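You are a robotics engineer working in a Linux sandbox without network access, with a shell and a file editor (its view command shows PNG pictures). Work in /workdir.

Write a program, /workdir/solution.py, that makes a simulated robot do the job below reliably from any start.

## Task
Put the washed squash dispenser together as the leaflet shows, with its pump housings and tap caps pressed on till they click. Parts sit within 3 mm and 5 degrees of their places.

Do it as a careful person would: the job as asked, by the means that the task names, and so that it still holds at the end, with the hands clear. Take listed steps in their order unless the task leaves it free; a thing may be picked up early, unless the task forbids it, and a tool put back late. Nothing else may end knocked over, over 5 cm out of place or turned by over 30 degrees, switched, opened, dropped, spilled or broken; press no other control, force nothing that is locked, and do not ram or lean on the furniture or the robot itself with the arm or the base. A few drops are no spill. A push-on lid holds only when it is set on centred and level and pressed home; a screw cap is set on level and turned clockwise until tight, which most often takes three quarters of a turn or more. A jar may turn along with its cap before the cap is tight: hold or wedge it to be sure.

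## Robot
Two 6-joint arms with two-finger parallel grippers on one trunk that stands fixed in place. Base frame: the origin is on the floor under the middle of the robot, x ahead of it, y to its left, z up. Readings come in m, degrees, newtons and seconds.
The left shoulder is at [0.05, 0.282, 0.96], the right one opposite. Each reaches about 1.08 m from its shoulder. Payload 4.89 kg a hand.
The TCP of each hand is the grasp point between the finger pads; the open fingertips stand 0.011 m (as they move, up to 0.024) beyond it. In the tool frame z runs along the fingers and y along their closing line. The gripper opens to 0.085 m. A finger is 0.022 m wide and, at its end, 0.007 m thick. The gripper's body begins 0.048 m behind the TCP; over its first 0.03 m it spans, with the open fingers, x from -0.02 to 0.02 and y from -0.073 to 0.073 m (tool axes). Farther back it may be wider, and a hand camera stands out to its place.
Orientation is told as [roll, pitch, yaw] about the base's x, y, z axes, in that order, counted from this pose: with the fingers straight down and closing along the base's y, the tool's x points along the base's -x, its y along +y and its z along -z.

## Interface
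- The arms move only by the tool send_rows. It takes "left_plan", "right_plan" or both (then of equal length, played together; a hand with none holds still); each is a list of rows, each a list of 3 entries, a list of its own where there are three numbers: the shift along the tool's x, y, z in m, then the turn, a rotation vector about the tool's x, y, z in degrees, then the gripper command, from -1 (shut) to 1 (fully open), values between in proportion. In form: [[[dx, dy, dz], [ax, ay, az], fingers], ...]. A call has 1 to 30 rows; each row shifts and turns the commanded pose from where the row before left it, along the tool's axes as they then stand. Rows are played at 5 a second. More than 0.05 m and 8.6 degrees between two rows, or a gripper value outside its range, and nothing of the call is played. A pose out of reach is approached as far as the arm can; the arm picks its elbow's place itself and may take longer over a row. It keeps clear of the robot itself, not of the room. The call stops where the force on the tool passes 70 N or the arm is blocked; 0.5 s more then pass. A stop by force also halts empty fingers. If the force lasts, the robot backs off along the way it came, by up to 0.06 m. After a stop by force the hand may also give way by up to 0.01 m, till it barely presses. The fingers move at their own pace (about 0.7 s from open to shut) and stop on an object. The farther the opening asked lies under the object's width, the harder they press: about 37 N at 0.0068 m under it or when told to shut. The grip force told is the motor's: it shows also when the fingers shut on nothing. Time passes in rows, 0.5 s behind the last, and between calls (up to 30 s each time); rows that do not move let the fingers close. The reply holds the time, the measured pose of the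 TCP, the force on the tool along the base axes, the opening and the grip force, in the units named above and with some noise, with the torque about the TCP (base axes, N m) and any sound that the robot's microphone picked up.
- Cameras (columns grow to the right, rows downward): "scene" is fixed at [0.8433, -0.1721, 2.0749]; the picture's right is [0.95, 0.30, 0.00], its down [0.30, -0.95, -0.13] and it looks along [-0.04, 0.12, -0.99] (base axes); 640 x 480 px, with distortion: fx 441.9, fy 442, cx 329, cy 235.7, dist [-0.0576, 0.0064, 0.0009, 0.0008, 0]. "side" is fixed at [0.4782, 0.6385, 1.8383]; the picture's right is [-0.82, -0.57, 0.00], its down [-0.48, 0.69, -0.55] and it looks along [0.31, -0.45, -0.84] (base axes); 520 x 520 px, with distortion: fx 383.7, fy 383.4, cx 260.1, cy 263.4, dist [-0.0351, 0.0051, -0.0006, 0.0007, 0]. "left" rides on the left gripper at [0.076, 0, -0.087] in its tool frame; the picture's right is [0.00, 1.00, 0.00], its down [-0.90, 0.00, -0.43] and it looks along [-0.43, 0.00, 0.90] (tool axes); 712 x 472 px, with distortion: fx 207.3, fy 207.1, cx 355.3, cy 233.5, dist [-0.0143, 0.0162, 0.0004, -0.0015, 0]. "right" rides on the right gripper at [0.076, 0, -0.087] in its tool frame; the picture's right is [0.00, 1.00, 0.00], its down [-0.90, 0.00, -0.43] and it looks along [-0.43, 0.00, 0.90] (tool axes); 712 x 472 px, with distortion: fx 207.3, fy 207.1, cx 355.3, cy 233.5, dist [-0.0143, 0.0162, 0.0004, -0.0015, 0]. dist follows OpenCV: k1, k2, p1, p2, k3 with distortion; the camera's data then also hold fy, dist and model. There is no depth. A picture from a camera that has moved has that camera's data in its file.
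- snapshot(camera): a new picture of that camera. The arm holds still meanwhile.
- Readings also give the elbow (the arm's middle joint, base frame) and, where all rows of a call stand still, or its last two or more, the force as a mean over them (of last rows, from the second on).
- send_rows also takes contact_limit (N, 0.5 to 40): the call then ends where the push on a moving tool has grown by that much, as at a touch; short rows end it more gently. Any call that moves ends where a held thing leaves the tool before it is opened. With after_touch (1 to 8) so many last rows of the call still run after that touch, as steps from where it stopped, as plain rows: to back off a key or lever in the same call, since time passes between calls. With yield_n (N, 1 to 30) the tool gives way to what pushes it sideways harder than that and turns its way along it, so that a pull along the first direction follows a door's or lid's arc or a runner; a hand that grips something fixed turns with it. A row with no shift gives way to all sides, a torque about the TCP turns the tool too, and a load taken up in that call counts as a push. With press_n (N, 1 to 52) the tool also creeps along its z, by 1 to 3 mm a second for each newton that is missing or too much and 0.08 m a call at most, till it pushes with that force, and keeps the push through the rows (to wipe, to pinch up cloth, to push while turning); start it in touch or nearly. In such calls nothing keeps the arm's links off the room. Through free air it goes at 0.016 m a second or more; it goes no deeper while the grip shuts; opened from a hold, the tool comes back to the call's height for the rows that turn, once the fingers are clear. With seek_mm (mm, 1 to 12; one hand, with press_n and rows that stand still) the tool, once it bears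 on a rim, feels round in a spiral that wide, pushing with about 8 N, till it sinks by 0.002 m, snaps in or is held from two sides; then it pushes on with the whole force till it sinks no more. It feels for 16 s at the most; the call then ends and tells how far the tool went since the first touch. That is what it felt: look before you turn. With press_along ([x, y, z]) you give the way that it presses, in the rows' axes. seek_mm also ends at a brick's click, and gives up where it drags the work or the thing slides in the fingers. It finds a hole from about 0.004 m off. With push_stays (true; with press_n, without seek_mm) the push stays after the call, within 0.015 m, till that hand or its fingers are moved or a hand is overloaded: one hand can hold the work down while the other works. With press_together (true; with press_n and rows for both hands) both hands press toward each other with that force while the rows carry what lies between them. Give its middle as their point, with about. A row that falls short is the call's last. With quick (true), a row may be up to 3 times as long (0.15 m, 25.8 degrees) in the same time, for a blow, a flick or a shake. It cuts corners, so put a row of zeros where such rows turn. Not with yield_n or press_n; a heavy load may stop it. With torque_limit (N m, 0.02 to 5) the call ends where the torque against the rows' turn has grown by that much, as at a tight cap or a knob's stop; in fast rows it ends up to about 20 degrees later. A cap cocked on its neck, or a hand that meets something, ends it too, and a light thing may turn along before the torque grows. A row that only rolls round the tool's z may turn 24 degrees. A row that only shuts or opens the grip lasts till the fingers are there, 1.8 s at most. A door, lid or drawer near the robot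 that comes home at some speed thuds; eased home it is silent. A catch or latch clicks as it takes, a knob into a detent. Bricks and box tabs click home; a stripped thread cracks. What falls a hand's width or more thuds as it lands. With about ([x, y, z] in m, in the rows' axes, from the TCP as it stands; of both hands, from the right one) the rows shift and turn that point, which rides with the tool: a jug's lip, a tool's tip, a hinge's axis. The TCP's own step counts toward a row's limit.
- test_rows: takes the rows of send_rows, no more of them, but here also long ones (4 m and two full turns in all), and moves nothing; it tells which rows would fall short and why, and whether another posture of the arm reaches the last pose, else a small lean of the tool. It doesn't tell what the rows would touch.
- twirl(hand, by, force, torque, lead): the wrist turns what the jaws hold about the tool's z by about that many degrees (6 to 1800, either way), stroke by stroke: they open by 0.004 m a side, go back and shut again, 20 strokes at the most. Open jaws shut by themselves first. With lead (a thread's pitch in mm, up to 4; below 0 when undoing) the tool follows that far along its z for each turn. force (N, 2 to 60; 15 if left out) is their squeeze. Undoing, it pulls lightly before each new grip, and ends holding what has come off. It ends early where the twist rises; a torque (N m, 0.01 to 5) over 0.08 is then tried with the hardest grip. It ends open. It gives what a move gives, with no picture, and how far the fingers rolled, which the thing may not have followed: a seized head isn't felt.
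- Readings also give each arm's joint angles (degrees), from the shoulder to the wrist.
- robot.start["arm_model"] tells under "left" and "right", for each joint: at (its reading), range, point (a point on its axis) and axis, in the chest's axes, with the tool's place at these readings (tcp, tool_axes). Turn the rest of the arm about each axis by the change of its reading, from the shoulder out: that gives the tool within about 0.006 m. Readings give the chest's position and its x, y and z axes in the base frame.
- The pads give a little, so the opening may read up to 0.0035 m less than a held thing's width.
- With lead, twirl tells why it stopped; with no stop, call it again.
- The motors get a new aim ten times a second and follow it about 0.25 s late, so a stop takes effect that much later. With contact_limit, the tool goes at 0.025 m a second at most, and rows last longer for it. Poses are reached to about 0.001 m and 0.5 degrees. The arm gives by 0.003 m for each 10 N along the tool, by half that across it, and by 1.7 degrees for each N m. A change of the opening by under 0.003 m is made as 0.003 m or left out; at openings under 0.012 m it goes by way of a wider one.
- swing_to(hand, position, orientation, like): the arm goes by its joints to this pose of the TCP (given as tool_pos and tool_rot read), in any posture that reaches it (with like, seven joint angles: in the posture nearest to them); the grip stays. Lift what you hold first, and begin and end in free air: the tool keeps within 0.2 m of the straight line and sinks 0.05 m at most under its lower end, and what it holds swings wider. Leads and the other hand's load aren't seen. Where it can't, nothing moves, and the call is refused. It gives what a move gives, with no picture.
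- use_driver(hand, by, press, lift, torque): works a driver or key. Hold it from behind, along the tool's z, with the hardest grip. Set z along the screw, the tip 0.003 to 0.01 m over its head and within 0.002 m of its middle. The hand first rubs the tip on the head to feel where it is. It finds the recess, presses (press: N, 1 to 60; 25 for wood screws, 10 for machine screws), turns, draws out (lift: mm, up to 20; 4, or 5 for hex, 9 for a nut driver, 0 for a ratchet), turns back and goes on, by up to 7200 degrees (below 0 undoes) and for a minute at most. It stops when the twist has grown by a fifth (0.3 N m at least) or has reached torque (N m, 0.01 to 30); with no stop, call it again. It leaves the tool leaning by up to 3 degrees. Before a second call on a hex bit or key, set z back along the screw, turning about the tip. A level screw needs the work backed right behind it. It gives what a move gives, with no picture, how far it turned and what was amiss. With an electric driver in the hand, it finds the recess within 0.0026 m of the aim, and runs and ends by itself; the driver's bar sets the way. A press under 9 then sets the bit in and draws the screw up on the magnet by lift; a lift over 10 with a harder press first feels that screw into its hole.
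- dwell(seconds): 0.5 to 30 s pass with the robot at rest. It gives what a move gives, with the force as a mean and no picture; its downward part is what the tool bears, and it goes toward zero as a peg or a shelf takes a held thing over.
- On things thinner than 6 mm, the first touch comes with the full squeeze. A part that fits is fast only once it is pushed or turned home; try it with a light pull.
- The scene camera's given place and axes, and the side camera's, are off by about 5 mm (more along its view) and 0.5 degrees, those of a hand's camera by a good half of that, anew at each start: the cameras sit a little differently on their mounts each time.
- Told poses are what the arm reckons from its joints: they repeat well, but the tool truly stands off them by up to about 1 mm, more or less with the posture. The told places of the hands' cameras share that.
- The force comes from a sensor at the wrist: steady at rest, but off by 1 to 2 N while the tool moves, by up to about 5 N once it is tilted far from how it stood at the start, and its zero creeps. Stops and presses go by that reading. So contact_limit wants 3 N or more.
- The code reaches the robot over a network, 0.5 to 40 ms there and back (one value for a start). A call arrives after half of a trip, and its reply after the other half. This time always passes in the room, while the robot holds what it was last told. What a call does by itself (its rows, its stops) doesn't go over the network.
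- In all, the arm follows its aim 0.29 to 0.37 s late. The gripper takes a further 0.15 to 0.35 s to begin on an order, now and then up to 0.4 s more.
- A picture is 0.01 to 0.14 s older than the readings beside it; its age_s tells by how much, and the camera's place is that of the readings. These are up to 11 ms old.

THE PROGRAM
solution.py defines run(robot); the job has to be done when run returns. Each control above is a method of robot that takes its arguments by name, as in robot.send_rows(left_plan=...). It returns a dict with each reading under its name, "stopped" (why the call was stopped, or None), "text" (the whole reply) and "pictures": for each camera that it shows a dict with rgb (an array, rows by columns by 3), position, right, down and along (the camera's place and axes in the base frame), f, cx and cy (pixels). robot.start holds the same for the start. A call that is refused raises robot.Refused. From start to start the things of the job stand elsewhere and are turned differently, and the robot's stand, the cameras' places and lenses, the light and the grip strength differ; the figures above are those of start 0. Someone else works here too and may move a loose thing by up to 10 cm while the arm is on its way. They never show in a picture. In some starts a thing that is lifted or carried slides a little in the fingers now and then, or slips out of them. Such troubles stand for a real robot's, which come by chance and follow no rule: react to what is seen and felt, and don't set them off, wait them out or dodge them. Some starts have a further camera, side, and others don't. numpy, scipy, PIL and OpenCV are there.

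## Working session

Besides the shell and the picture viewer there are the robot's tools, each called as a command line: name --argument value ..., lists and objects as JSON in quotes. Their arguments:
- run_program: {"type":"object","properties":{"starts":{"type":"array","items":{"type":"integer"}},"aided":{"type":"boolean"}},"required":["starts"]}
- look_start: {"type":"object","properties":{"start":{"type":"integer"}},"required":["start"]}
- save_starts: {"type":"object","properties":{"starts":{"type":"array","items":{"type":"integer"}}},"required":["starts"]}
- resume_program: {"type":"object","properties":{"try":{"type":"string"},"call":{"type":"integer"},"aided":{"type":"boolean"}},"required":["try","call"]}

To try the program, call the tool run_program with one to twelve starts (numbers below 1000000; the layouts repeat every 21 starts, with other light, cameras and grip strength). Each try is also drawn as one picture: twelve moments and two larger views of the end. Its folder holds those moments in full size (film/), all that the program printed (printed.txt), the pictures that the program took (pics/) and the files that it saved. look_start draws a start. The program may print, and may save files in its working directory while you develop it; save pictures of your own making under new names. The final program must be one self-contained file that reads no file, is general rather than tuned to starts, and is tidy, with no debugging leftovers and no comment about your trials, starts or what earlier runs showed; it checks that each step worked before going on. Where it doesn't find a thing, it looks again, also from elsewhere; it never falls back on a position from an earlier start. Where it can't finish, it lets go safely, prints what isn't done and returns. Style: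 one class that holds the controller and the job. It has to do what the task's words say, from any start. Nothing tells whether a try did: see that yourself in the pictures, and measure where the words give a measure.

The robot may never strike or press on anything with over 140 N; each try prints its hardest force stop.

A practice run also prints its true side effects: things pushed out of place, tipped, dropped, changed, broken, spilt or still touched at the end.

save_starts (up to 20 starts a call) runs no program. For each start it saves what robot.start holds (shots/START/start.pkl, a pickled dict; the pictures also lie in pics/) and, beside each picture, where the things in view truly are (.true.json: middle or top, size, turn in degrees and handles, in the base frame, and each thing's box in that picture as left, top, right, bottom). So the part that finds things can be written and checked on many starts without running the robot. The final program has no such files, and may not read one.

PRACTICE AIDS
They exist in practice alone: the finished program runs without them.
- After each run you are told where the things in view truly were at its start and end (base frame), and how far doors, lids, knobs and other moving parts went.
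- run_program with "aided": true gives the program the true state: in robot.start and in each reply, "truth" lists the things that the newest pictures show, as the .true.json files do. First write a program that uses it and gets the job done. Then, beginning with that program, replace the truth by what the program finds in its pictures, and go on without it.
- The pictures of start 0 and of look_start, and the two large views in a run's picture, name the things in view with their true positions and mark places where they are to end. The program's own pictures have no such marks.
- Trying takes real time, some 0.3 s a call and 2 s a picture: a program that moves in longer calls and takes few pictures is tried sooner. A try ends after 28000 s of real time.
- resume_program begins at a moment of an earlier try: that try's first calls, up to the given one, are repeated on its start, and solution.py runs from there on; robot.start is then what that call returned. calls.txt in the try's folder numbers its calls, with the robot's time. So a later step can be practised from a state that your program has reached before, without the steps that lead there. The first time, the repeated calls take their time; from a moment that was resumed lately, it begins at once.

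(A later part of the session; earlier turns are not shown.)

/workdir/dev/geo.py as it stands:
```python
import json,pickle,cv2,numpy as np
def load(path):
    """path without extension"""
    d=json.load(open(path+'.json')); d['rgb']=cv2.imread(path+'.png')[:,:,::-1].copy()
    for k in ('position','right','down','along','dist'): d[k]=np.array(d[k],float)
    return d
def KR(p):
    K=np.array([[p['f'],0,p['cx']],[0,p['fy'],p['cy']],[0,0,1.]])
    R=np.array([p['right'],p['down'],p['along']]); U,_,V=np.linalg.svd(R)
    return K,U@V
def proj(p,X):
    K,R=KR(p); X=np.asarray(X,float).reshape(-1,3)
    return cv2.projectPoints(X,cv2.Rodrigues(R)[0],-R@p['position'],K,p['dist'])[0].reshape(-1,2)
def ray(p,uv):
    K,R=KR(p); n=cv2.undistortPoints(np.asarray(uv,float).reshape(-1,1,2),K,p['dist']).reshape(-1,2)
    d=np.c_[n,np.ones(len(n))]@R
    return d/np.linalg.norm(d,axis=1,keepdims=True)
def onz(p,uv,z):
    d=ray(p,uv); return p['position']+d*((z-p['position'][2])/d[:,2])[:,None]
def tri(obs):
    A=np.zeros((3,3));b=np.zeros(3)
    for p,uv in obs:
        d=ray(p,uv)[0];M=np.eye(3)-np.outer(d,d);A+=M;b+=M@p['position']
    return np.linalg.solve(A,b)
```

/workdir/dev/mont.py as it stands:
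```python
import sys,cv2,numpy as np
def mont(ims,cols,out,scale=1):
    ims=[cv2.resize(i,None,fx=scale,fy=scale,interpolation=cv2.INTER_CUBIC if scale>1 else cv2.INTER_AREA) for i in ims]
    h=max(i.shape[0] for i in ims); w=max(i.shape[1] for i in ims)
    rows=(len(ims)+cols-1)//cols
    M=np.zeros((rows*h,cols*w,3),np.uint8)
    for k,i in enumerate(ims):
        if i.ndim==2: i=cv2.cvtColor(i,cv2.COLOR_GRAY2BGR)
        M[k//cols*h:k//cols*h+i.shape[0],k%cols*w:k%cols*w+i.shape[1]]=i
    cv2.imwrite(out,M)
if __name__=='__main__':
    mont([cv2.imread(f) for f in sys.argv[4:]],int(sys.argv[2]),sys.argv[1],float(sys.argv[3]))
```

View /workdir/runs/004_start0/film.png

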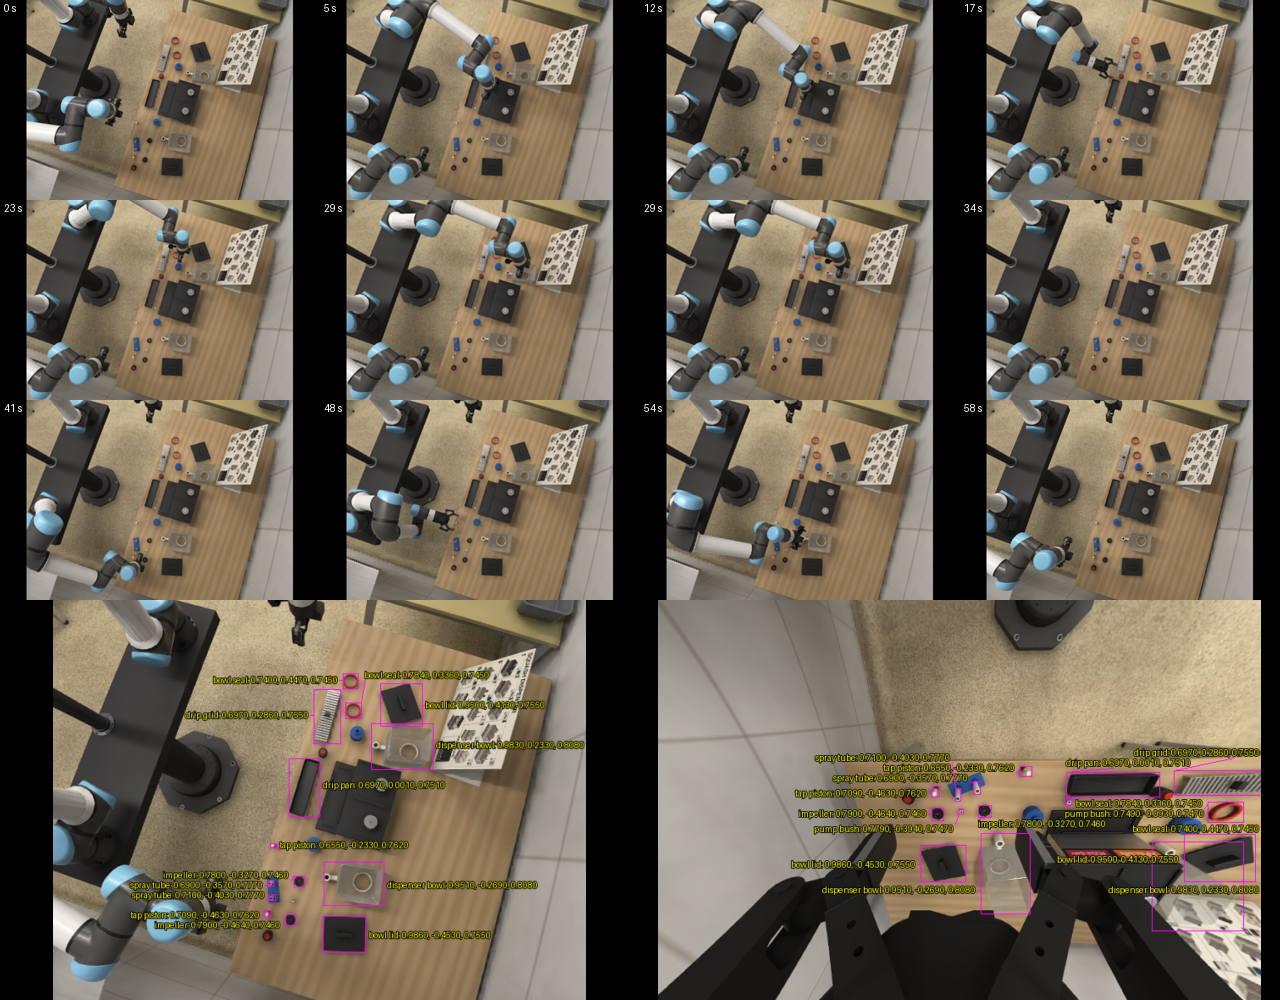

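View /tmp/m.png

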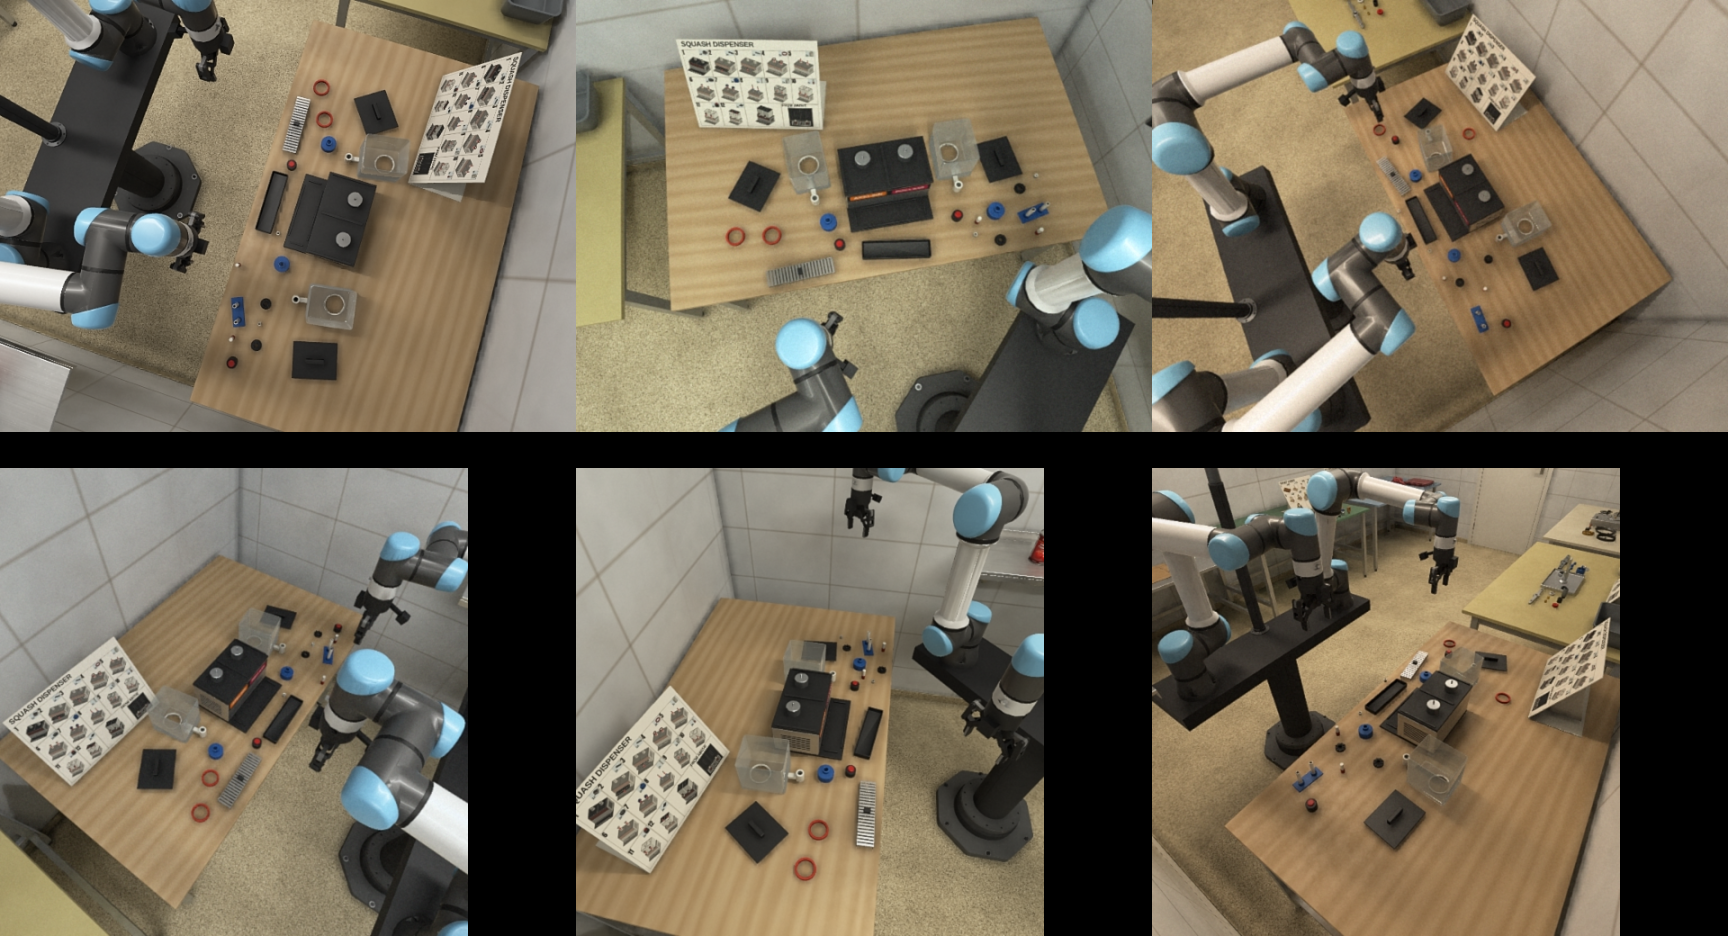

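```bash
cd /workdir; cat > dev/lib1.py <<'E'
import numpy as np, json, pickle
from scipy.spatial.transform import Rotation as Rot
R0=np.diag([-1.,1.,-1.]); UP=np.array([0,0,1.]); CAM=np.array([0.076,0,-0.087])
def rot(roll=0,pitch=0,yaw=0): return Rot.from_euler('xyz',[roll,pitch,yaw],degrees=True).as_matrix()@R0
def rz(a): return Rot.from_euler('z',a,degrees=True).as_matrix()
def lean(az,th,roll=180): return rot(0,-th,az)@rz(roll)
SG={'left':1,'right':-1}
def ik(h,p,R):
    sg=SG[h]
    w=np.array(p)-0.242*R[:,2]-np.array([0.06,0.42*sg,0.96])
    r=np.hypot(w[0],w[1]); az=np.arctan2(w[1],w[0])+sg*np.arcsin(0.134/r)
    f=np.array([np.cos(az),np.sin(az),0]); l=np.array([-f[1],f[0],0])
    a6=np.cross(R[:,2],l); a6/=np.linalg.norm(a6)
    v=w-0.1*a6; d=np.hypot(v@f,v[2])
    if d>0.8169: return None
    el=np.arccos((d*d-0.425**2-0.392**2)/(2*0.425*0.392))
    sh=np.arctan2(v@f,v[2])-np.arctan2(0.392*np.sin(el),0.425+0.392*np.cos(el))
    return np.degrees([az,sh,el,np.arctan2(a6[2],a6@f),np.arcsin(R[:,2]@l),np.arctan2(a6@R[:,1],-a6@R[:,0])])
def fk(h,q):
    az,sh,el,w,s,r=np.radians(q); sg=SG[h]
    f=np.array([np.cos(az),np.sin(az),0]); l=np.array([-f[1],f[0],0])
    e=np.array([0.06,0.42*sg,0.96])+0.425*(f*np.sin(sh)+UP*np.cos(sh))
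    w1=e+0.392*(f*np.sin(sh+el)+UP*np.cos(sh+el))
    a6=f*np.cos(w)+UP*np.sin(w); z=(f*np.sin(w)-UP*np.cos(w))*np.cos(s)+l*np.sin(s)
    R=np.c_[-a6,np.cross(z,-a6),z]@rz(np.degrees(r))
    return w1-sg*0.134*l+0.1*a6+0.242*z,R
class C:
    def __init__(s,robot):
        s.r=robot; s.last=robot.start; s.g={'left':1.,'right':1.}; s.log=[]
        for h in s.g: s.g[h]=min(1,max(-1,s.last[h+'_finger_gap']/0.0425-1)) if s.last[h+'_grip_force']<5 else -1
    def pose(s,h): return np.array(s.last[h+'_tool_pos']),rot(*s.last[h+'_tool_rot'])
    def rows(s,h,poses):
        p,R=s.pose(h); out=[]
        for q,Q in poses:
            rv=Rot.from_matrix(R.T@Q).as_rotvec(degrees=True)
            out.append([(R.T@(q-p)).tolist(),rv.tolist(),float(s.g[h])]); p,R=q,Q
        return out
    def send(s,h,rows,**k):
        for i in range(0,len(rows),30):
            s.last=s.r.send_rows(**{h+'_plan':rows[i:i+30]},**k)
            if s.last['stopped']: print('STOP',s.last['stopped']);break
        return s.last
    def rep(s,tag,h,p,R):
        q,Q=s.pose(h)
        print(tag,h,np.round(p,4),'err',np.round((q-p)*1000,1),round(np.degrees(Rot.from_matrix(Q.T@R).magnitude()),2),'F',s.last[h+'_wrist_force'],'gap',s.last[h+'_finger_gap'],'t',s.last['clock'],s.last[h+'_joint angles'])
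    def setgap(s,h,gap):
        if gap is not None: s.g[h]=min(1,max(-1,gap/0.0425-1))
    def go(s,h,p,R=None,gap=None,step=0.045,still=0,**k):
        p0,Ra=s.pose(h); p=np.array(p,float)
        if R is None: R=Ra
        s.setgap(h,gap)
        rv=Rot.from_matrix(Ra.T@R).as_rotvec(degrees=True)
        n=int(max(1,np.ceil(np.linalg.norm(p-p0)/step),np.ceil(np.linalg.norm(rv)/8)))
        s.send(h,s.rows(h,[(p0+(p-p0)*t,Ra@Rot.from_rotvec(rv*t,degrees=True).as_matrix()) for t in list(np.arange(1,n+1)/n)+[1]*still]),**k)
        s.rep('go',h,p,R); return s.last
    def swing(s,h,p,R,gap=None,still=2):
        s.setgap(h,gap); p=np.array(p,float)
        a=ik(h,*s.pose(h)); b=ik(h,p,R)
        if b is None or abs(b[5])>174: print('UNREACH',p,b); return None
        n=1
        while True:
            ps=[fk(h,a+(b-a)*t) for t in np.arange(1,n+1)/n]
            rows=s.rows(h,ps+[ps[-1]]*still)
            if max(np.linalg.norm(r[0]) for r in rows)<0.048 and max(np.linalg.norm(r[1]) for r in rows)<8.4: break
            n+=1
        s.send(h,rows); s.rep('swing',h,p,R); return s.last
    def grip(s,h,gap):
        s.setgap(h,gap)
        s.send(h,[[[0,0,0],[0,0,0],float(s.g[h])]])
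        print('grip',h,gap,s.last[h+'_finger_gap'],s.last[h+'_grip_force'],s.last[h+'_wrist_force'])
    def snap(s,c):
        o=s.r.snapshot(camera=c)
        s.log.append((c,{k:v for k,v in s.last.items() if k not in('pictures','text')},{k:v for k,v in o['pictures'][c].items()},o.get('truth')))
        return o
    def save(s): pickle.dump(s.log,open('log.pkl','wb'))
E
cd dev; python3 - <<'E'
from lib1 import *
for h,p,R in [('left',[0.501, 0.2535, 1.1465],rot()),('left',[1.0955, 0.42,1.0023],rot(0,-50,0)),('right',[0.6777,-0.38,0.8417],rot(0,-70,0)),('left',[0.96,0.07,0.92],lean(-30,40)),('right',[0.96,0.07,0.92],lean(40,40)),('right',[0.96,-0.07,0.92],lean(30,40))]:
    q=ik(h,p,R); print(q, None if q is None else (fk(h,q)[0]-p,np.abs(fk(h,q)[1]-R).max()))
from geo import *
a=load('../shots/0/pics/000_scene')
print(onz(a,[(81,409),(0,381)],1.05))
E
cd ..; cat dev/lib1.py > solution.py; cat >> solution.py <<'E'
def run(robot):
    c=C(robot)
    seen={}
    def look(h,tgt,dist,az,th,roll=180,off=(0,0)):
        # the target lies on a ray 10 degrees ahead of the camera axis
        R=lean(az,th,roll)
        d=R@np.array([-0.30,0,0.954]); cam=np.array(tgt)-dist*d+R@np.array([off[0],off[1],0])
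        p=cam-R@CAM
        if c.swing(h,p,R,still=3) is None: return
        o=c.snap(h)
        for t in o['truth']:
            if t['name'] not in seen: seen[t['name']]=1; print(t)
    c.swing('right',[0.55,-0.3,1.15],rot())
    h='left'
    B=[0.92,0.01,0.87]
    c.swing(h,[0.65,0.25,1.1],rot())
    for az,th,roll,d in [(-20,10,0,.3),(-20,30,0,.25),(-50,35,-40,.25),(10,35,40,.25),(-20,35,90,.2),(-20,35,-90,.22),(-30,40,-130,.2),(-30,40,180,.2),(-35,55,180,.22),(-50,50,180,.2),(-30,75,180,.25)]:
        look(h,B,d,az,th,roll)
    look(h,[0.96,0.075,0.9],0.15,-35,40)
    look(h,[0.96,0.075,0.9],0.15,-35,60)
    look(h,[0.96,0.075,0.9],0.15,-35,40,off=(0.03,0))
    look(h,[0.8,0.0,0.75],0.25,-40,30)
    look(h,[0.78,0.08,0.75],0.18,-35,50)
    c.go(h,c.pose(h)[0]+[0,0,0.1])
    look(h,[0.69,0.0,0.76],0.17,-45,30)
    look(h,[0.69,0.28,0.76],0.17,-20,30)
    look(h,[0.784,0.336,0.75],0.15,-15,40)
    look(h,[0.823,0.25,0.78],0.15,-20,40)
    c.go(h,c.pose(h)[0]+[0,0,0.15])
    look(h,[0.96,0.23,0.85],0.2,-20,40)
    look(h,[0.92,0.23,0.85],0.2,-20,60)
    look(h,[0.95,0.41,0.77],0.2,-10,40)
    look(h,[0.95,0.41,0.77],0.2,-10,60)
    c.swing(h,[0.55,0.35,1.15],lean(-15,40))
    for g in (0.085,0.06,0.04,0.02,0.012,0):
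        c.grip(h,g); c.snap(h)
    h='right'
    c.swing(h,[0.65,-0.25,1.1],rot()); c.snap(h)
    c.swing(h,[0.6,-0.35,1.2],rot(-40,0,0)); c.snap(h)
    c.swing(h,[0.5,-0.25,1.3],rot(-40,20,0)); c.snap(h)
    c.swing(h,[0.65,-0.25,1.1],rot())
    for az,th,roll,d in [(20,10,0,.3),(20,30,0,.25),(50,35,40,.25),(-10,35,-40,.25),(20,35,-90,.2),(20,35,90,.22),(30,40,130,.2),(30,40,180,.2),(35,55,180,.22),(50,50,180,.2),(30,75,180,.25)]:
        look(h,B,d,az,th,roll)
    look(h,[0.96,-0.06,0.9],0.15,35,40)
    look(h,[0.95,-0.27,0.85],0.2,20,40)
    look(h,[0.85,-0.28,0.80],0.2,20,50)
    look(h,[0.78,-0.35,0.75],0.15,15,40)
    c.go(h,c.pose(h)[0]+[0,0,0.1])
    look(h,[0.70,-0.40,0.80],0.15,15,40)
    look(h,[0.655,-0.233,0.78],0.15,25,40)
    look(h,[0.749,-0.093,0.76],0.15,35,40)
    c.swing(h,[0.6,-0.3,1.15],lean(25,40))
    c.save()
E
```

```text
[-4.16891846 -5.40402235 94.61633054  0.          0.         -4.16891846] (array([ 1.11022302e-16, -5.55111512e-17,  0.00000000e+00]), np.float64(3.0594990225188884e-18))
[ 9.0690879  65.45637544 32.59277215 49.64471143 -6.93527362  5.85817549] (array([-2.22044605e-16, -5.55111512e-17,  2.22044605e-16]), np.float64(2.220446049250313e-16))
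[-14.11919572  51.79627571 128.25686957  69.42847662  13.25165781
  -4.91712582] (array([ 0.00000000e+00, -5.55111512e-17,  0.00000000e+00]), np.float64(1.1102230246251565e-16))
[ -10.08558603   57.49189412   54.21083922   38.27073994  -12.64700496
 -164.48948419] (array([ 1.11022302e-16, -1.38777878e-17, -1.11022302e-16]), np.float64(3.3306690738754696e-16))
[ 17.70984662  69.18165716  30.65822888  37.8256874   14.11137218
 162.56646285] (array([-1.11022302e-16, -1.38777878e-17,  3.33066907e-16]), np.float64(3.3306690738754696e-16))
[ 10.08558603  57.49189412  54.21083922  38.27073994  12.64700496
 164.48948419] (array([ 1.11022302e-16,  1.38777878e-17, -1.11022302e-16]), np.float64(3.3306690738754696e-16))
[[ 0.38211976 -0.59620342  1.05      ]
 [ 0.17386003 -0.60068311  1.05      ]]
```

run_program --starts '[0]' --aided true

```text
start 0: the program ran to its end; ended at 117 s after 102 calls; force stops 0; side effects: none; picture: runs/005_start0/film.png
truly, at the start (base frame, m): drip pan middle [0.697, 0.001, 0.751], turned -89.0 degrees; drip grid middle [0.697, 0.286, 0.755], turned -88.0 degrees; bowl seal middle [0.74, 0.447, 0.745], turned 0.0 degrees; pump bush middle [0.749, -0.093, 0.747], turned -74.0 degrees; impeller middle [0.78, -0.327, 0.746], turned -125.0 degrees; spray tube middle [0.69, -0.357, 0.777], turned -67.0 degrees; dispenser bowl middle [0.983, 0.233, 0.808], turned -81.0 degrees; tap piston middle [0.655, -0.233, 0.762], turned -1.0 degrees; bowl lid middle [0.95, 0.413, 0.755], turned -146.0 degrees; bowl seal middle [0.784, 0.336, 0.745], turned 158.0 degrees; pump bush middle [0.779, -0.394, 0.747], turned -89.0 degrees; impeller middle [0.79, -0.464, 0.746], turned 54.0 degrees; spray tube middle [0.71, -0.403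, 0.777], turned -67.0 degrees; dispenser bowl middle [0.951, -0.269, 0.808], turned -81.0 degrees; tap piston middle [0.709, -0.463, 0.762], turned -37.0 degrees; bowl lid middle [0.986, -0.453, 0.755], turned -76.0 degrees
truly, at the end (base frame, m): drip pan middle [0.697, 0.001, 0.751], turned -89.0 degrees; drip grid middle [0.744, 0.267, 0.755], turned -82.0 degrees; bowl seal middle [0.74, 0.447, 0.745], turned 0.0 degrees; pump bush middle [0.749, -0.093, 0.747], turned -74.0 degrees; impeller middle [0.78, -0.327, 0.746], turned -125.0 degrees; spray tube middle [0.69, -0.357, 0.777], turned -68.0 degrees; dispenser bowl middle [0.983, 0.233, 0.808], turned -81.0 degrees; tap piston middle [0.655, -0.233, 0.762], turned -1.0 degrees; bowl lid middle [0.95, 0.413, 0.755], turned -146.0 degrees; bowl seal middle [0.788, 0.335, 0.745], turned 165.0 degrees; pump bush middle [0.779, -0.394, 0.747], turned -89.0 degrees; impeller middle [0.79, -0.464, 0.746], turned 54.0 degrees; spray tube middle [0.709, -0.404, 0.777], turned -74.0 degrees; dispenser bowl middle [0.951, -0.269, 0.808], turned -81.0 degrees; tap piston middle [0.709, -0.463, 0.762], turned -37.0 degrees; bowl lid middle [0.986, -0.453, 0.755], turned -76.0 degrees
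rr [-0.1  0.3  0.2] 0.39 F [1.7, 0.4, 1.6] gap 0.0853 t 81.6 [26.6, 48.0, 0.0, 56.6, 133.6, 109.9, -8.4]
swing right [0.8586 0.0047 0.955 ] err [ 0.7 -0.7  0.2] 0.14 F [0.6, 1.0, 0.6] gap 0.0853 t 84.9 [19.4, 47.3, 0.0, 65.6, 148.1, 89.7, -90.6]
swing right [ 0.8572 -0.0235  0.9707] err [-0.7  0.   0.2] 0.25 F [0.8, 1.2, 1.0] gap 0.0853 t 90.6 [17.4, 44.3, 0.0, 68.7, 148.0, 88.4, 87.6]
swing right [ 0.8615 -0.0379  0.9429] err [ 0.5 -0.3  0.1] 0.32 F [0.2, 1.2, 0.9] gap 0.0853 t 92.7 [14.0, 45.3, 0.0, 74.0, 157.9, 79.7, 117.6]
swing right [ 0.8516 -0.0295  0.9392] err [-0.2  0.3 -0.1] 0.14 F [0.4, 0.8, 0.3] gap 0.0853 t 95.2 [14.8, 44.9, 0.0, 75.7, 159.5, 80.2, 168.2]
swing right [ 0.8328 -0.051   0.9323] err [ 0.2  0.4 -0.8] 0.33 F [-0.6, 1.4, 0.3] gap 0.0853 t 96.8 [11.1, 45.3, 0.0, 88.1, 186.3, 70.6, 165.8]
swing right [ 0.8623 -0.0588  0.9245] err [-0.5 -0.2  0.6] 0.17 F [-1.2, 1.5, -0.8] gap 0.0853 t 98.5 [7.0, 47.5, 0.0, 78.9, 167.5, 58.3, 149.1]
UNREACH [ 0.79304364 -0.06329829  0.90824516] [ 11.01758388  53.46154656  96.21254197  74.17946186  18.3121864
 174.9123873 ]
swing right [ 0.911  -0.0943  0.923 ] err [-0.4  0.2  0.1] 0.25 F [-0.2, 1.2, -0.1] gap 0.0853 t 100.4 [8.1, 49.7, 0.0, 68.7, 155.3, 73.3, 158.7]
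swing right [ 0.8758 -0.297   0.9192] err [ 0.2 -0.5 -1.3] 0.32 F [0.9, 1.3, 0.7] gap 0.0853 t 102.7 [-5.6, 39.9, 0.0, 88.3, 165.1, 73.8, 160.0]
swing right [ 0.7656 -0.3107  0.8545] err [0.6 0.  0.1] 0.3 F [0.7, 0.8, 1.1] gap 0.0853 t 104.6 [-9.7, 39.5, 0.0, 113.6, 199.1, 67.5, 159.7]
swing right [ 0.7222 -0.3655  0.773 ] err [ 0.2 -0.9 14.4] 3.18 F [4.9, 3.4, 34.9] gap 0.0865 t 106.5 [-12.6, 40.8, 0.0, 118.6, 195.9, 75.1, 156.1]
go right [ 0.7224 -0.3664  0.8874] err [ -1.3  -4.6 -14.6] 3.29 F [0.8, 0.7, 0.5] gap 0.0853 t 107.7 [-14.2, 29.0, 0.0, 119.2, 184.5, 71.7, 157.0]
STOP stopped in row 5 (right hand): the arm was blocked; the commanded pose is now the measured one
swing right [ 0.6422 -0.4155  0.823 ] err [18.2 22.3  7.9] 0.22 F [1.0, 0.3, 0.9] gap 0.0853 t 109.9 [-19.1, 30.2, 0.0, 129.9, 195.0, 68.7, 152.7]
swing right [ 0.6008 -0.2583  0.803 ] err [ 0.  -0.   0.2] 0.21 F [0.4, 0.6, 0.7] gap 0.0853 t 111.9 [-5.5, 33.5, 0.0, 135.9, 205.4, 71.1, 155.8]
swing right [ 0.7    -0.1273  0.783 ] err [-0.3  0.7  0.3] 0.3 F [0.1, 0.2, 0.1] gap 0.0853 t 114.0 [7.7, 43.7, 0.0, 112.0, 192.1, 72.9, 158.3]
swing right [ 0.6  -0.3   1.15] err [-0.7 -1.7 -1.5] 0.57 F [0.8, 1.1, 0.2] gap 0.0853 t 117.1 [-12.3, -11.4, 0.0, 116.1, 138.6, 66.5, 149.8]
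```

```bash
cd /workdir; ls runs/005_start0; cut -c1-210 runs/005_start0/printed.txt | grep -v "^{" | head -40;  grep -E "name|UNR|STOP" runs/005_start0/printed.txt | tail -8
```

```text
calls.txt
film
film.png
log.pkl
pics
printed.txt
solution.py
swing right [ 0.55 -0.3   1.15] err [ 0.   0.3 -0.5] 0.0 F [0.2, 0.1, 0.0] gap 0.0853 t 1.7 [-1.6, -0.7, 0.0, 89.8, 89.0, 90.0, -1.6]
swing left [0.65 0.25 1.1 ] err [0.  0.3 0. ] 0.1 F [0.1, 0.1, 0.2] gap 0.0853 t 3.6 [3.5, 14.8, 0.0, 79.5, 94.2, 90.1, 3.5]
UNREACH [0.87453953 0.02654626 1.06374263] None
swing left [0.8496 0.0356 1.0017] err [-0.7  0.3  0.3] 0.4 F [-2.7, 3.2, -1.0] gap 0.0853 t 6.3 [16.7, 41.8, 0.0, 65.3, 137.3, 88.3, -2.5]
swing left [0.865  0.0765 0.9945] err [1.1 0.1 0.5] 0.39 F [-2.9, 2.1, -1.5] gap 0.0853 t 8.2 [8.1, 42.0, 0.0, 67.0, 136.3, 67.4, 3.3]
swing left [ 0.8352 -0.0056  0.9945] err [-0.5 -0.4 -0.1] 0.24 F [-1.8, 3.2, -1.3] gap 0.0853 t 10.6 [25.4, 46.2, 0.0, 60.4, 136.4, 109.6, -10.0]
swing left [0.8586 0.0153 0.955 ] err [-0.2  0.2 -0. ] 0.22 F [-3.0, 2.3, -1.2] gap 0.0853 t 13.9 [17.9, 45.9, 0.0, 68.1, 148.8, 88.6, -91.6]
swing left [0.8572 0.0435 0.9707] err [-0.2  0.2  0.3] 0.24 F [-3.3, 2.5, -2.0] gap 0.0853 t 19.6 [15.9, 43.1, 0.0, 70.6, 148.6, 87.6, 86.8]
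swing left [0.8615 0.0579 0.9429] err [-0.   0.2  0.3] 0.05 F [-3.7, 2.6, -1.3] gap 0.0853 t 21.7 [12.4, 44.2, 0.0, 76.2, 159.0, 78.8, 116.3]
swing left [0.8516 0.0495 0.9392] err [ 0.2 -0.7  0.1] 0.34 F [-3.4, 3.1, -1.6] gap 0.0853 t 24.2 [13.3, 43.9, 0.0, 77.7, 160.6, 79.3, 166.9]
swing left [0.8328 0.071  0.9323] err [ 0.1  0.3 -0.8] 0.45 F [-4.1, 3.1, -2.3] gap 0.0853 t 25.9 [9.3, 44.2, 0.0, 89.6, 185.7, 69.5, 164.5]
swing left [0.8623 0.0788 0.9245] err [-0.5 -0.2  0.6] 0.14 F [-4.6, 2.2, -2.1] gap 0.0853 t 27.6 [5.4, 46.7, 0.0, 80.4, 167.6, 57.5, 147.8]
UNREACH [0.79304364 0.08329829 0.90824516] [  -9.01160367   52.87685359   97.79022721   73.98704337  -20.24127726
 -174.32961955]
swing left [0.911  0.1093 0.923 ] err [-0.1  0.5  0.3] 0.3 F [-3.6, 2.0, -1.8] gap 0.0853 t 29.5 [6.8, 49.0, 0.0, 70.0, 155.7, 72.2, 157.4]
swing left [0.9075 0.1118 0.9012] err [ 0.1 -0.8  0.1] 0.27 F [-5.0, 3.8, -2.0] gap 0.0853 t 31.4 [4.5, 54.5, 0.0, 78.3, 188.9, 63.8, 163.6]
swing left [0.9298 0.0961 0.9423] err [ 0.4  0.7 -0.2] 0.1 F [-3.0, 3.1, -2.2] gap 0.0853 t 33.2 [7.6, 50.8, 0.0, 63.3, 150.8, 72.7, 158.3]
swing left [0.7413 0.0492 0.8807] err [-0.4 -0.4 -0.2] 0.14 F [-2.3, 2.0, -1.0] gap 0.0853 t 35.5 [14.8, 37.2, 0.0, 93.4, 158.3, 77.8, 157.9]
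swing left [0.7153 0.1253 0.7876] err [-0.1 -0.4 -0.1] 0.39 F [-4.1, 2.5, -2.1] gap 0.0853 t 37.4 [6.2, 48.7, 0.0, 111.6, 206.4, 68.5, 160.8]
go left [0.7152 0.1249 0.8875] err [-0.3 -0.2  0. ] 0.0 F [-4.3, 3.5, -2.2] gap 0.0853 t 38.7 [6.2, 35.5, 0.0, 113.0, 194.6, 68.6, 160.8]
swing left [0.6481 0.0419 0.8126] err [-0.3  0.1 -0.7] 0.36 F [-1.9, 2.6, -1.0] gap 0.0853 t 40.6 [17.0, 36.9, 0.0, 108.8, 172.9, 76.6, 155.1]
swing left [0.6343 0.3003 0.8126] err [ 1.1  0.3 -0.6] 0.28 F [-2.4, 2.1, -1.1] gap 0.0853 t 43.0 [-7.2, 28.3, 0.0, 128.0, 183.6, 76.5, 156.1]
swing left [0.7262 0.3515 0.773 ] err [-1.  -0.5  8.7] 1.19 F [-5.4, 1.1, 18.3] gap 0.0853 t 44.9 [-12.3, 42.2, 0.0, 118.1, 196.9, 71.9, 159.2]
swing left [0.7668 0.2705 0.803 ] err [  0.7  -0.3 -10.5] 1.55 F [-3.4, 3.8, -1.8] gap 0.0853 t 46.6 [-3.3, 43.8, 0.0, 108.6, 189.6, 76.5, 160.9]
go left [0.7675 0.2702 0.9425] err [0.  1.  0.4] 0.0 F [-3.2, 3.0, -2.1] gap 0.0853 t 48.1 [-3.4, 26.7, 0.0, 106.7, 170.7, 76.5, 160.9]
swing left [0.8858 0.257  0.9192] err [ 0.3 -0.2 -0.4] 0.16 F [-3.7, 3.7, -2.4] gap 0.0853 t 50.0 [-2.0, 41.6, 0.0, 85.1, 164.7, 76.1, 162.9]
swing left [0.828  0.2635 0.888 ] err [-0.  -0.5 -0.2] 0.4 F [-4.8, 3.9, -2.5] gap 0.0853 t 51.9 [-5.1, 45.4, 0.0, 103.0, 205.9, 68.0, 166.8]
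swing left [0.8722 0.4237 0.8392] err [-0.4  0.3  0.6] 0.19 F [-3.4, 2.8, -1.4] gap 0.0853 t 53.9 [-14.4, 45.8, 0.0, 92.4, 175.7, 74.6, 161.0]
swing left [0.8536 0.427  0.808 ] err [-0.1  0.1  0.2] 0.21 F [-4.5, 4.9, -2.1] gap 0.0853 t 55.8 [-17.4, 55.6, 0.0, 99.0, 211.4, 66.6, 165.5]
swing left [0.55 0.35 1.15] err [-1.1 -0.3 -2. ] 0.25 F [-3.5, 3.0, -1.6] gap 0.0853 t 59.1 [-18.1, -21.1, 0.0, 123.1, 137.3, 69.4, 153.4]
grip left 0.085 0.0853 0.0 [-3.5, 3.4, -1.7]
grip left 0.06 0.0605 0.1 [-3.6, 3.1, -1.8]
grip left 0.04 0.0403 0.0 [-3.6, 2.8, -1.8]
grip left 0.02 0.0205 0.1 [-3.4, 3.1, -1.9]
grip left 0.012 0.0124 0.1 [-3.4, 2.9, -1.6]
grip left 0 0.0 27.2 [-3.5, 3.1, -1.6]
swing right [ 0.65 -0.25  1.1 ] err [0.  0.6 0.4] 0.0 F [0.4, -0.2, -0.3] gap 0.0853 t 68.1 [3.5, 14.8, 0.0, 79.3, 94.1, 90.0, 3.5]
swing right [ 0.6  -0.35  1.2 ] err [-0.2 -0.5  0.2] 0.25 F [2.4, -2.0, 1.3] gap 0.0853 t 70.2 [9.3, 10.6, 0.0, 76.3, 79.4, 129.2, 12.0]
swing right [ 0.5  -0.25  1.3 ] err [0.3 0.1 0. ] 0.3 F [1.6, -2.8, 1.0] gap 0.0853 t 72.0 [20.0, 20.5, 0.0, 43.9, 31.1, 121.1, 22.3]
swing right [ 0.65 -0.25  1.1 ] err [ 0.   0.7 -0.2] 0.44 F [0.0, 0.0, 0.0] gap 0.0853 t 74.3 [3.6, 14.9, 0.0, 79.2, 93.8, 90.0, 3.3]
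{'name': 'spray tube', 'centre': [0.69, -0.357, 0.777], 'size': [0.012, 0.012, 0.064], 'yaw': -67.0, 'tilt': 0, 'foot_top_z': [0.745, 0.809]}
{'name': 'dispenser bowl', 'centre': [0.983, 0.233, 0.808], 'size': [0.114, 0.19, 0.135], 'yaw': -81.0, 'tilt': 0, 'foot_top_z': [0.74, 0.875]}
{'name': 'tap piston', 'centre': [0.655, -0.233, 0.762], 'size': [0.014, 0.014, 0.045], 'yaw': -1.0, 'tilt': 0, 'foot_top_z': [0.74, 0.785]}
{'name': 'bowl lid', 'centre': [0.95, 0.413, 0.755], 'size': [0.118, 0.144, 0.03], 'yaw': -146.0, 'tilt': 0, 'foot_top_z': [0.74, 0.77]}
UNREACH [0.79304364 0.08329829 0.90824516] [  -9.01160367   52.87685359   97.79022721   73.98704337  -20.24127726
UNREACH [ 0.87453953 -0.00654626  1.06374263] None
UNREACH [ 0.79304364 -0.06329829  0.90824516] [ 11.01758388  53.46154656  96.21254197  74.17946186  18.3121864
STOP stopped in row 5 (right hand): the arm was blocked; the commanded pose is now the measured one
```

```bash
cd /workdir; cat > dev/ba.py <<'E'
import sys,pickle,cv2,numpy as np
from geo import *
from lib1 import rot,Rot
from scipy.optimize import least_squares
def gmask():
    m=np.full((472,712),255,np.uint8)
    cv2.fillPoly(m,[np.array([(0,472),(0,440),(150,325),(215,305),(250,255),(295,255),(295,300),(268,370),(444,370),(417,300),(417,255),(462,255),(497,305),(562,325),(712,440),(712,472)])],0)
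    return m
def corr(p,d):
    q=dict(p); R=KR(p)[1]
    q['position']=p['position']+R.T@d[:3]
    R2=Rot.from_rotvec(d[3:]).as_matrix().T@R
    q['right'],q['down'],q['along']=R2
    return q
def calib(P):
    sift=cv2.SIFT_create(contrastThreshold=0.015); m=gmask(); F=[]
    for p in P:
        g=cv2.cvtColor(p['rgb'],cv2.COLOR_RGB2GRAY); k,d=sift.detectAndCompute(g,m)
        d=np.sqrt(d/d.sum(1,keepdims=True))
        uv=np.array([x.pt for x in k])-0.25; sz=np.array([x.size for x in k]); ok=sz<8
        F.append((uv[ok],d[ok],ray(p,uv[ok])))
    I=[];J=[];A=[];B=[]
    for i in range(len(P)):
        for j in range(i):
            b=P[j]['position']-P[i]['position']
            if np.linalg.norm(b)<0.02: continue
            n=np.cross(F[i][2],b); n/=np.linalg.norm(n,axis=1,keepdims=True)
            e=np.abs(n@F[j][2].T); S=F[i][1]@F[j][1].T; S[e>0.05]=0
            k=S.argmax(1); s1=S.max(1); S2=S.copy(); S2[np.arange(len(k)),k]=0; s2=S2.max(1)
            ok=(S.argmax(0)[k]==np.arange(len(k)))&(np.sqrt(2-2*s1+1e-6)<0.7*np.sqrt(2-2*s2+1e-6))&(s1>0.9)
            for a in np.where(ok)[0]: I.append(i);J.append(j);A.append(F[i][2][a]@KR(P[i])[1].T);B.append(F[j][2][k[a]]@KR(P[j])[1].T)
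    I,J,A,B=map(np.array,(I,J,A,B))
    Rs=np.array([KR(p)[1] for p in P]); Cs=np.array([p['position'] for p in P])
    def res(d):
        D=Rot.from_rotvec(d[3:]).as_matrix()
        a=np.einsum('nji,nj->ni',Rs[I],A@D.T); b=np.einsum('nji,nj->ni',Rs[J],B@D.T)
        C=Cs+np.einsum('nji,j->ni',Rs,d[:3]); t=C[J]-C[I]
        na=np.cross(t,a); nb=np.cross(t,b)
        return 207*(na*b).sum(1)/np.sqrt((na**2).sum(1)+(nb**2).sum(1))
    d=np.zeros(6)
    for fs in (2,0.7,0.3): 
        r=least_squares(res,d,loss='cauchy',f_scale=fs,x_scale=[1e-3]*3+[1e-2]*3); d=r.x
    e=res(d); cov=np.linalg.inv(r.jac.T@r.jac)*0.3**2
    print(len(e),'med',np.median(np.abs(e)),'before',np.median(np.abs(res(np.zeros(6)))),'mm',np.round(d[:3]*1e3,2),'deg',np.round(np.degrees(d[3:]),3),'sd',np.round(np.sqrt(np.diag(cov))*1e3,3))
    return d
if __name__=='__main__':
    L=pickle.load(open(sys.argv[1]+'/log.pkl','rb')); out={}
    for h in ('left','right'):
        P=[p for c,r,p,t in L if c==h and r[h+'_finger_gap']>0.08]
        out[h]=calib(P); calib(P[::2]); calib(P[1::2]); calib(P[:10])
        c,r,p,t=[l for l in L if l[0]==h][3]
        R=rot(*r[h+'_tool_rot']); print(R.T@(p['position']-r[h+'_tool_pos']),KR(p)[1]@R)
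    pickle.dump(out,open(sys.argv[1]+'/cal.pkl','wb'))
E
cd dev; python3 ba.py ../runs/005_start0; python3 - <<'E'
import pickle,cv2,numpy as np
from mont import mont
L=pickle.load(open('../runs/005_start0/log.pkl','rb'))
ims=[]
for i,(c,r,p,t) in enumerate(L):
    a=p['rgb'][:,:,::-1].copy(); cv2.putText(a,str(i),(5,40),0,1.4,(0,255,255),3); ims.append(a)
mont(ims,7,'/tmp/m.png',0.38)
E
```

```text
5871 med 0.3838386758216127 before 0.5231012944114187 mm [-0.17 -0.6   2.84] deg [ 0.015 -0.122 -0.09 ] sd [0.043 0.054 0.142 0.127 0.126 0.207]
1474 med 0.3591614056525246 before 0.5148897251343514 mm [ 0.16 -0.68  2.56] deg [-0.01  -0.137 -0.088] sd [0.085 0.131 0.294 0.201 0.239 0.417]
1177 med 0.544387863487876 before 0.6564697440046418 mm [-0.22 -0.14  1.99] deg [ 0.036 -0.103 -0.101] sd [0.09  0.174 0.733 0.306 0.281 0.564]
1535 med 0.351261962854294 before 0.5140691202245838 mm [-0.09 -0.48  2.65] deg [ 0.009 -0.138 -0.001] sd [0.049 0.095 0.521 0.292 0.249 0.742]
[ 0.07693299 -0.00019955 -0.08545142] [[ 9.37950391e-04  9.99998024e-01 -1.75258454e-03]
 [-9.02009904e-01  8.94231089e-05 -4.31715329e-01]
 [-4.31714320e-01  1.98577617e-03  9.02008206e-01]]
3753 med 0.2861483260313748 before 0.6581913987897892 mm [ 3.11  1.05 -2.08] deg [-0.131 -0.264  0.239] sd [0.075 0.105 0.315 0.153 0.185 0.315]
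902 med 0.2547539485747753 before 0.6670515962128413 mm [ 3.32  0.85 -2.32] deg [-0.139 -0.284  0.257] sd [0.16  0.215 0.541 0.261 0.352 0.688]
638 med 0.571089955463794 before 0.9730582594475867 mm [ 2.21  0.28 -0.48] deg [-0.188 -0.133  0.263] sd [0.134 0.283 1.066 0.475 0.44  0.782]
1109 med 0.4335239118568534 before 0.7495273143522562 mm [ 2.88  1.48 -1.33] deg [-0.058 -0.24   0.195] sd [0.098 0.255 0.588 0.489 0.319 0.593]
[ 7.73954460e-02 -8.23399847e-05 -8.80819401e-02] [[ 0.00110587  0.9999948   0.00302994]
 [-0.90247789  0.00230312 -0.43073002]
 [-0.43073475 -0.00225813  0.90247575]]
```

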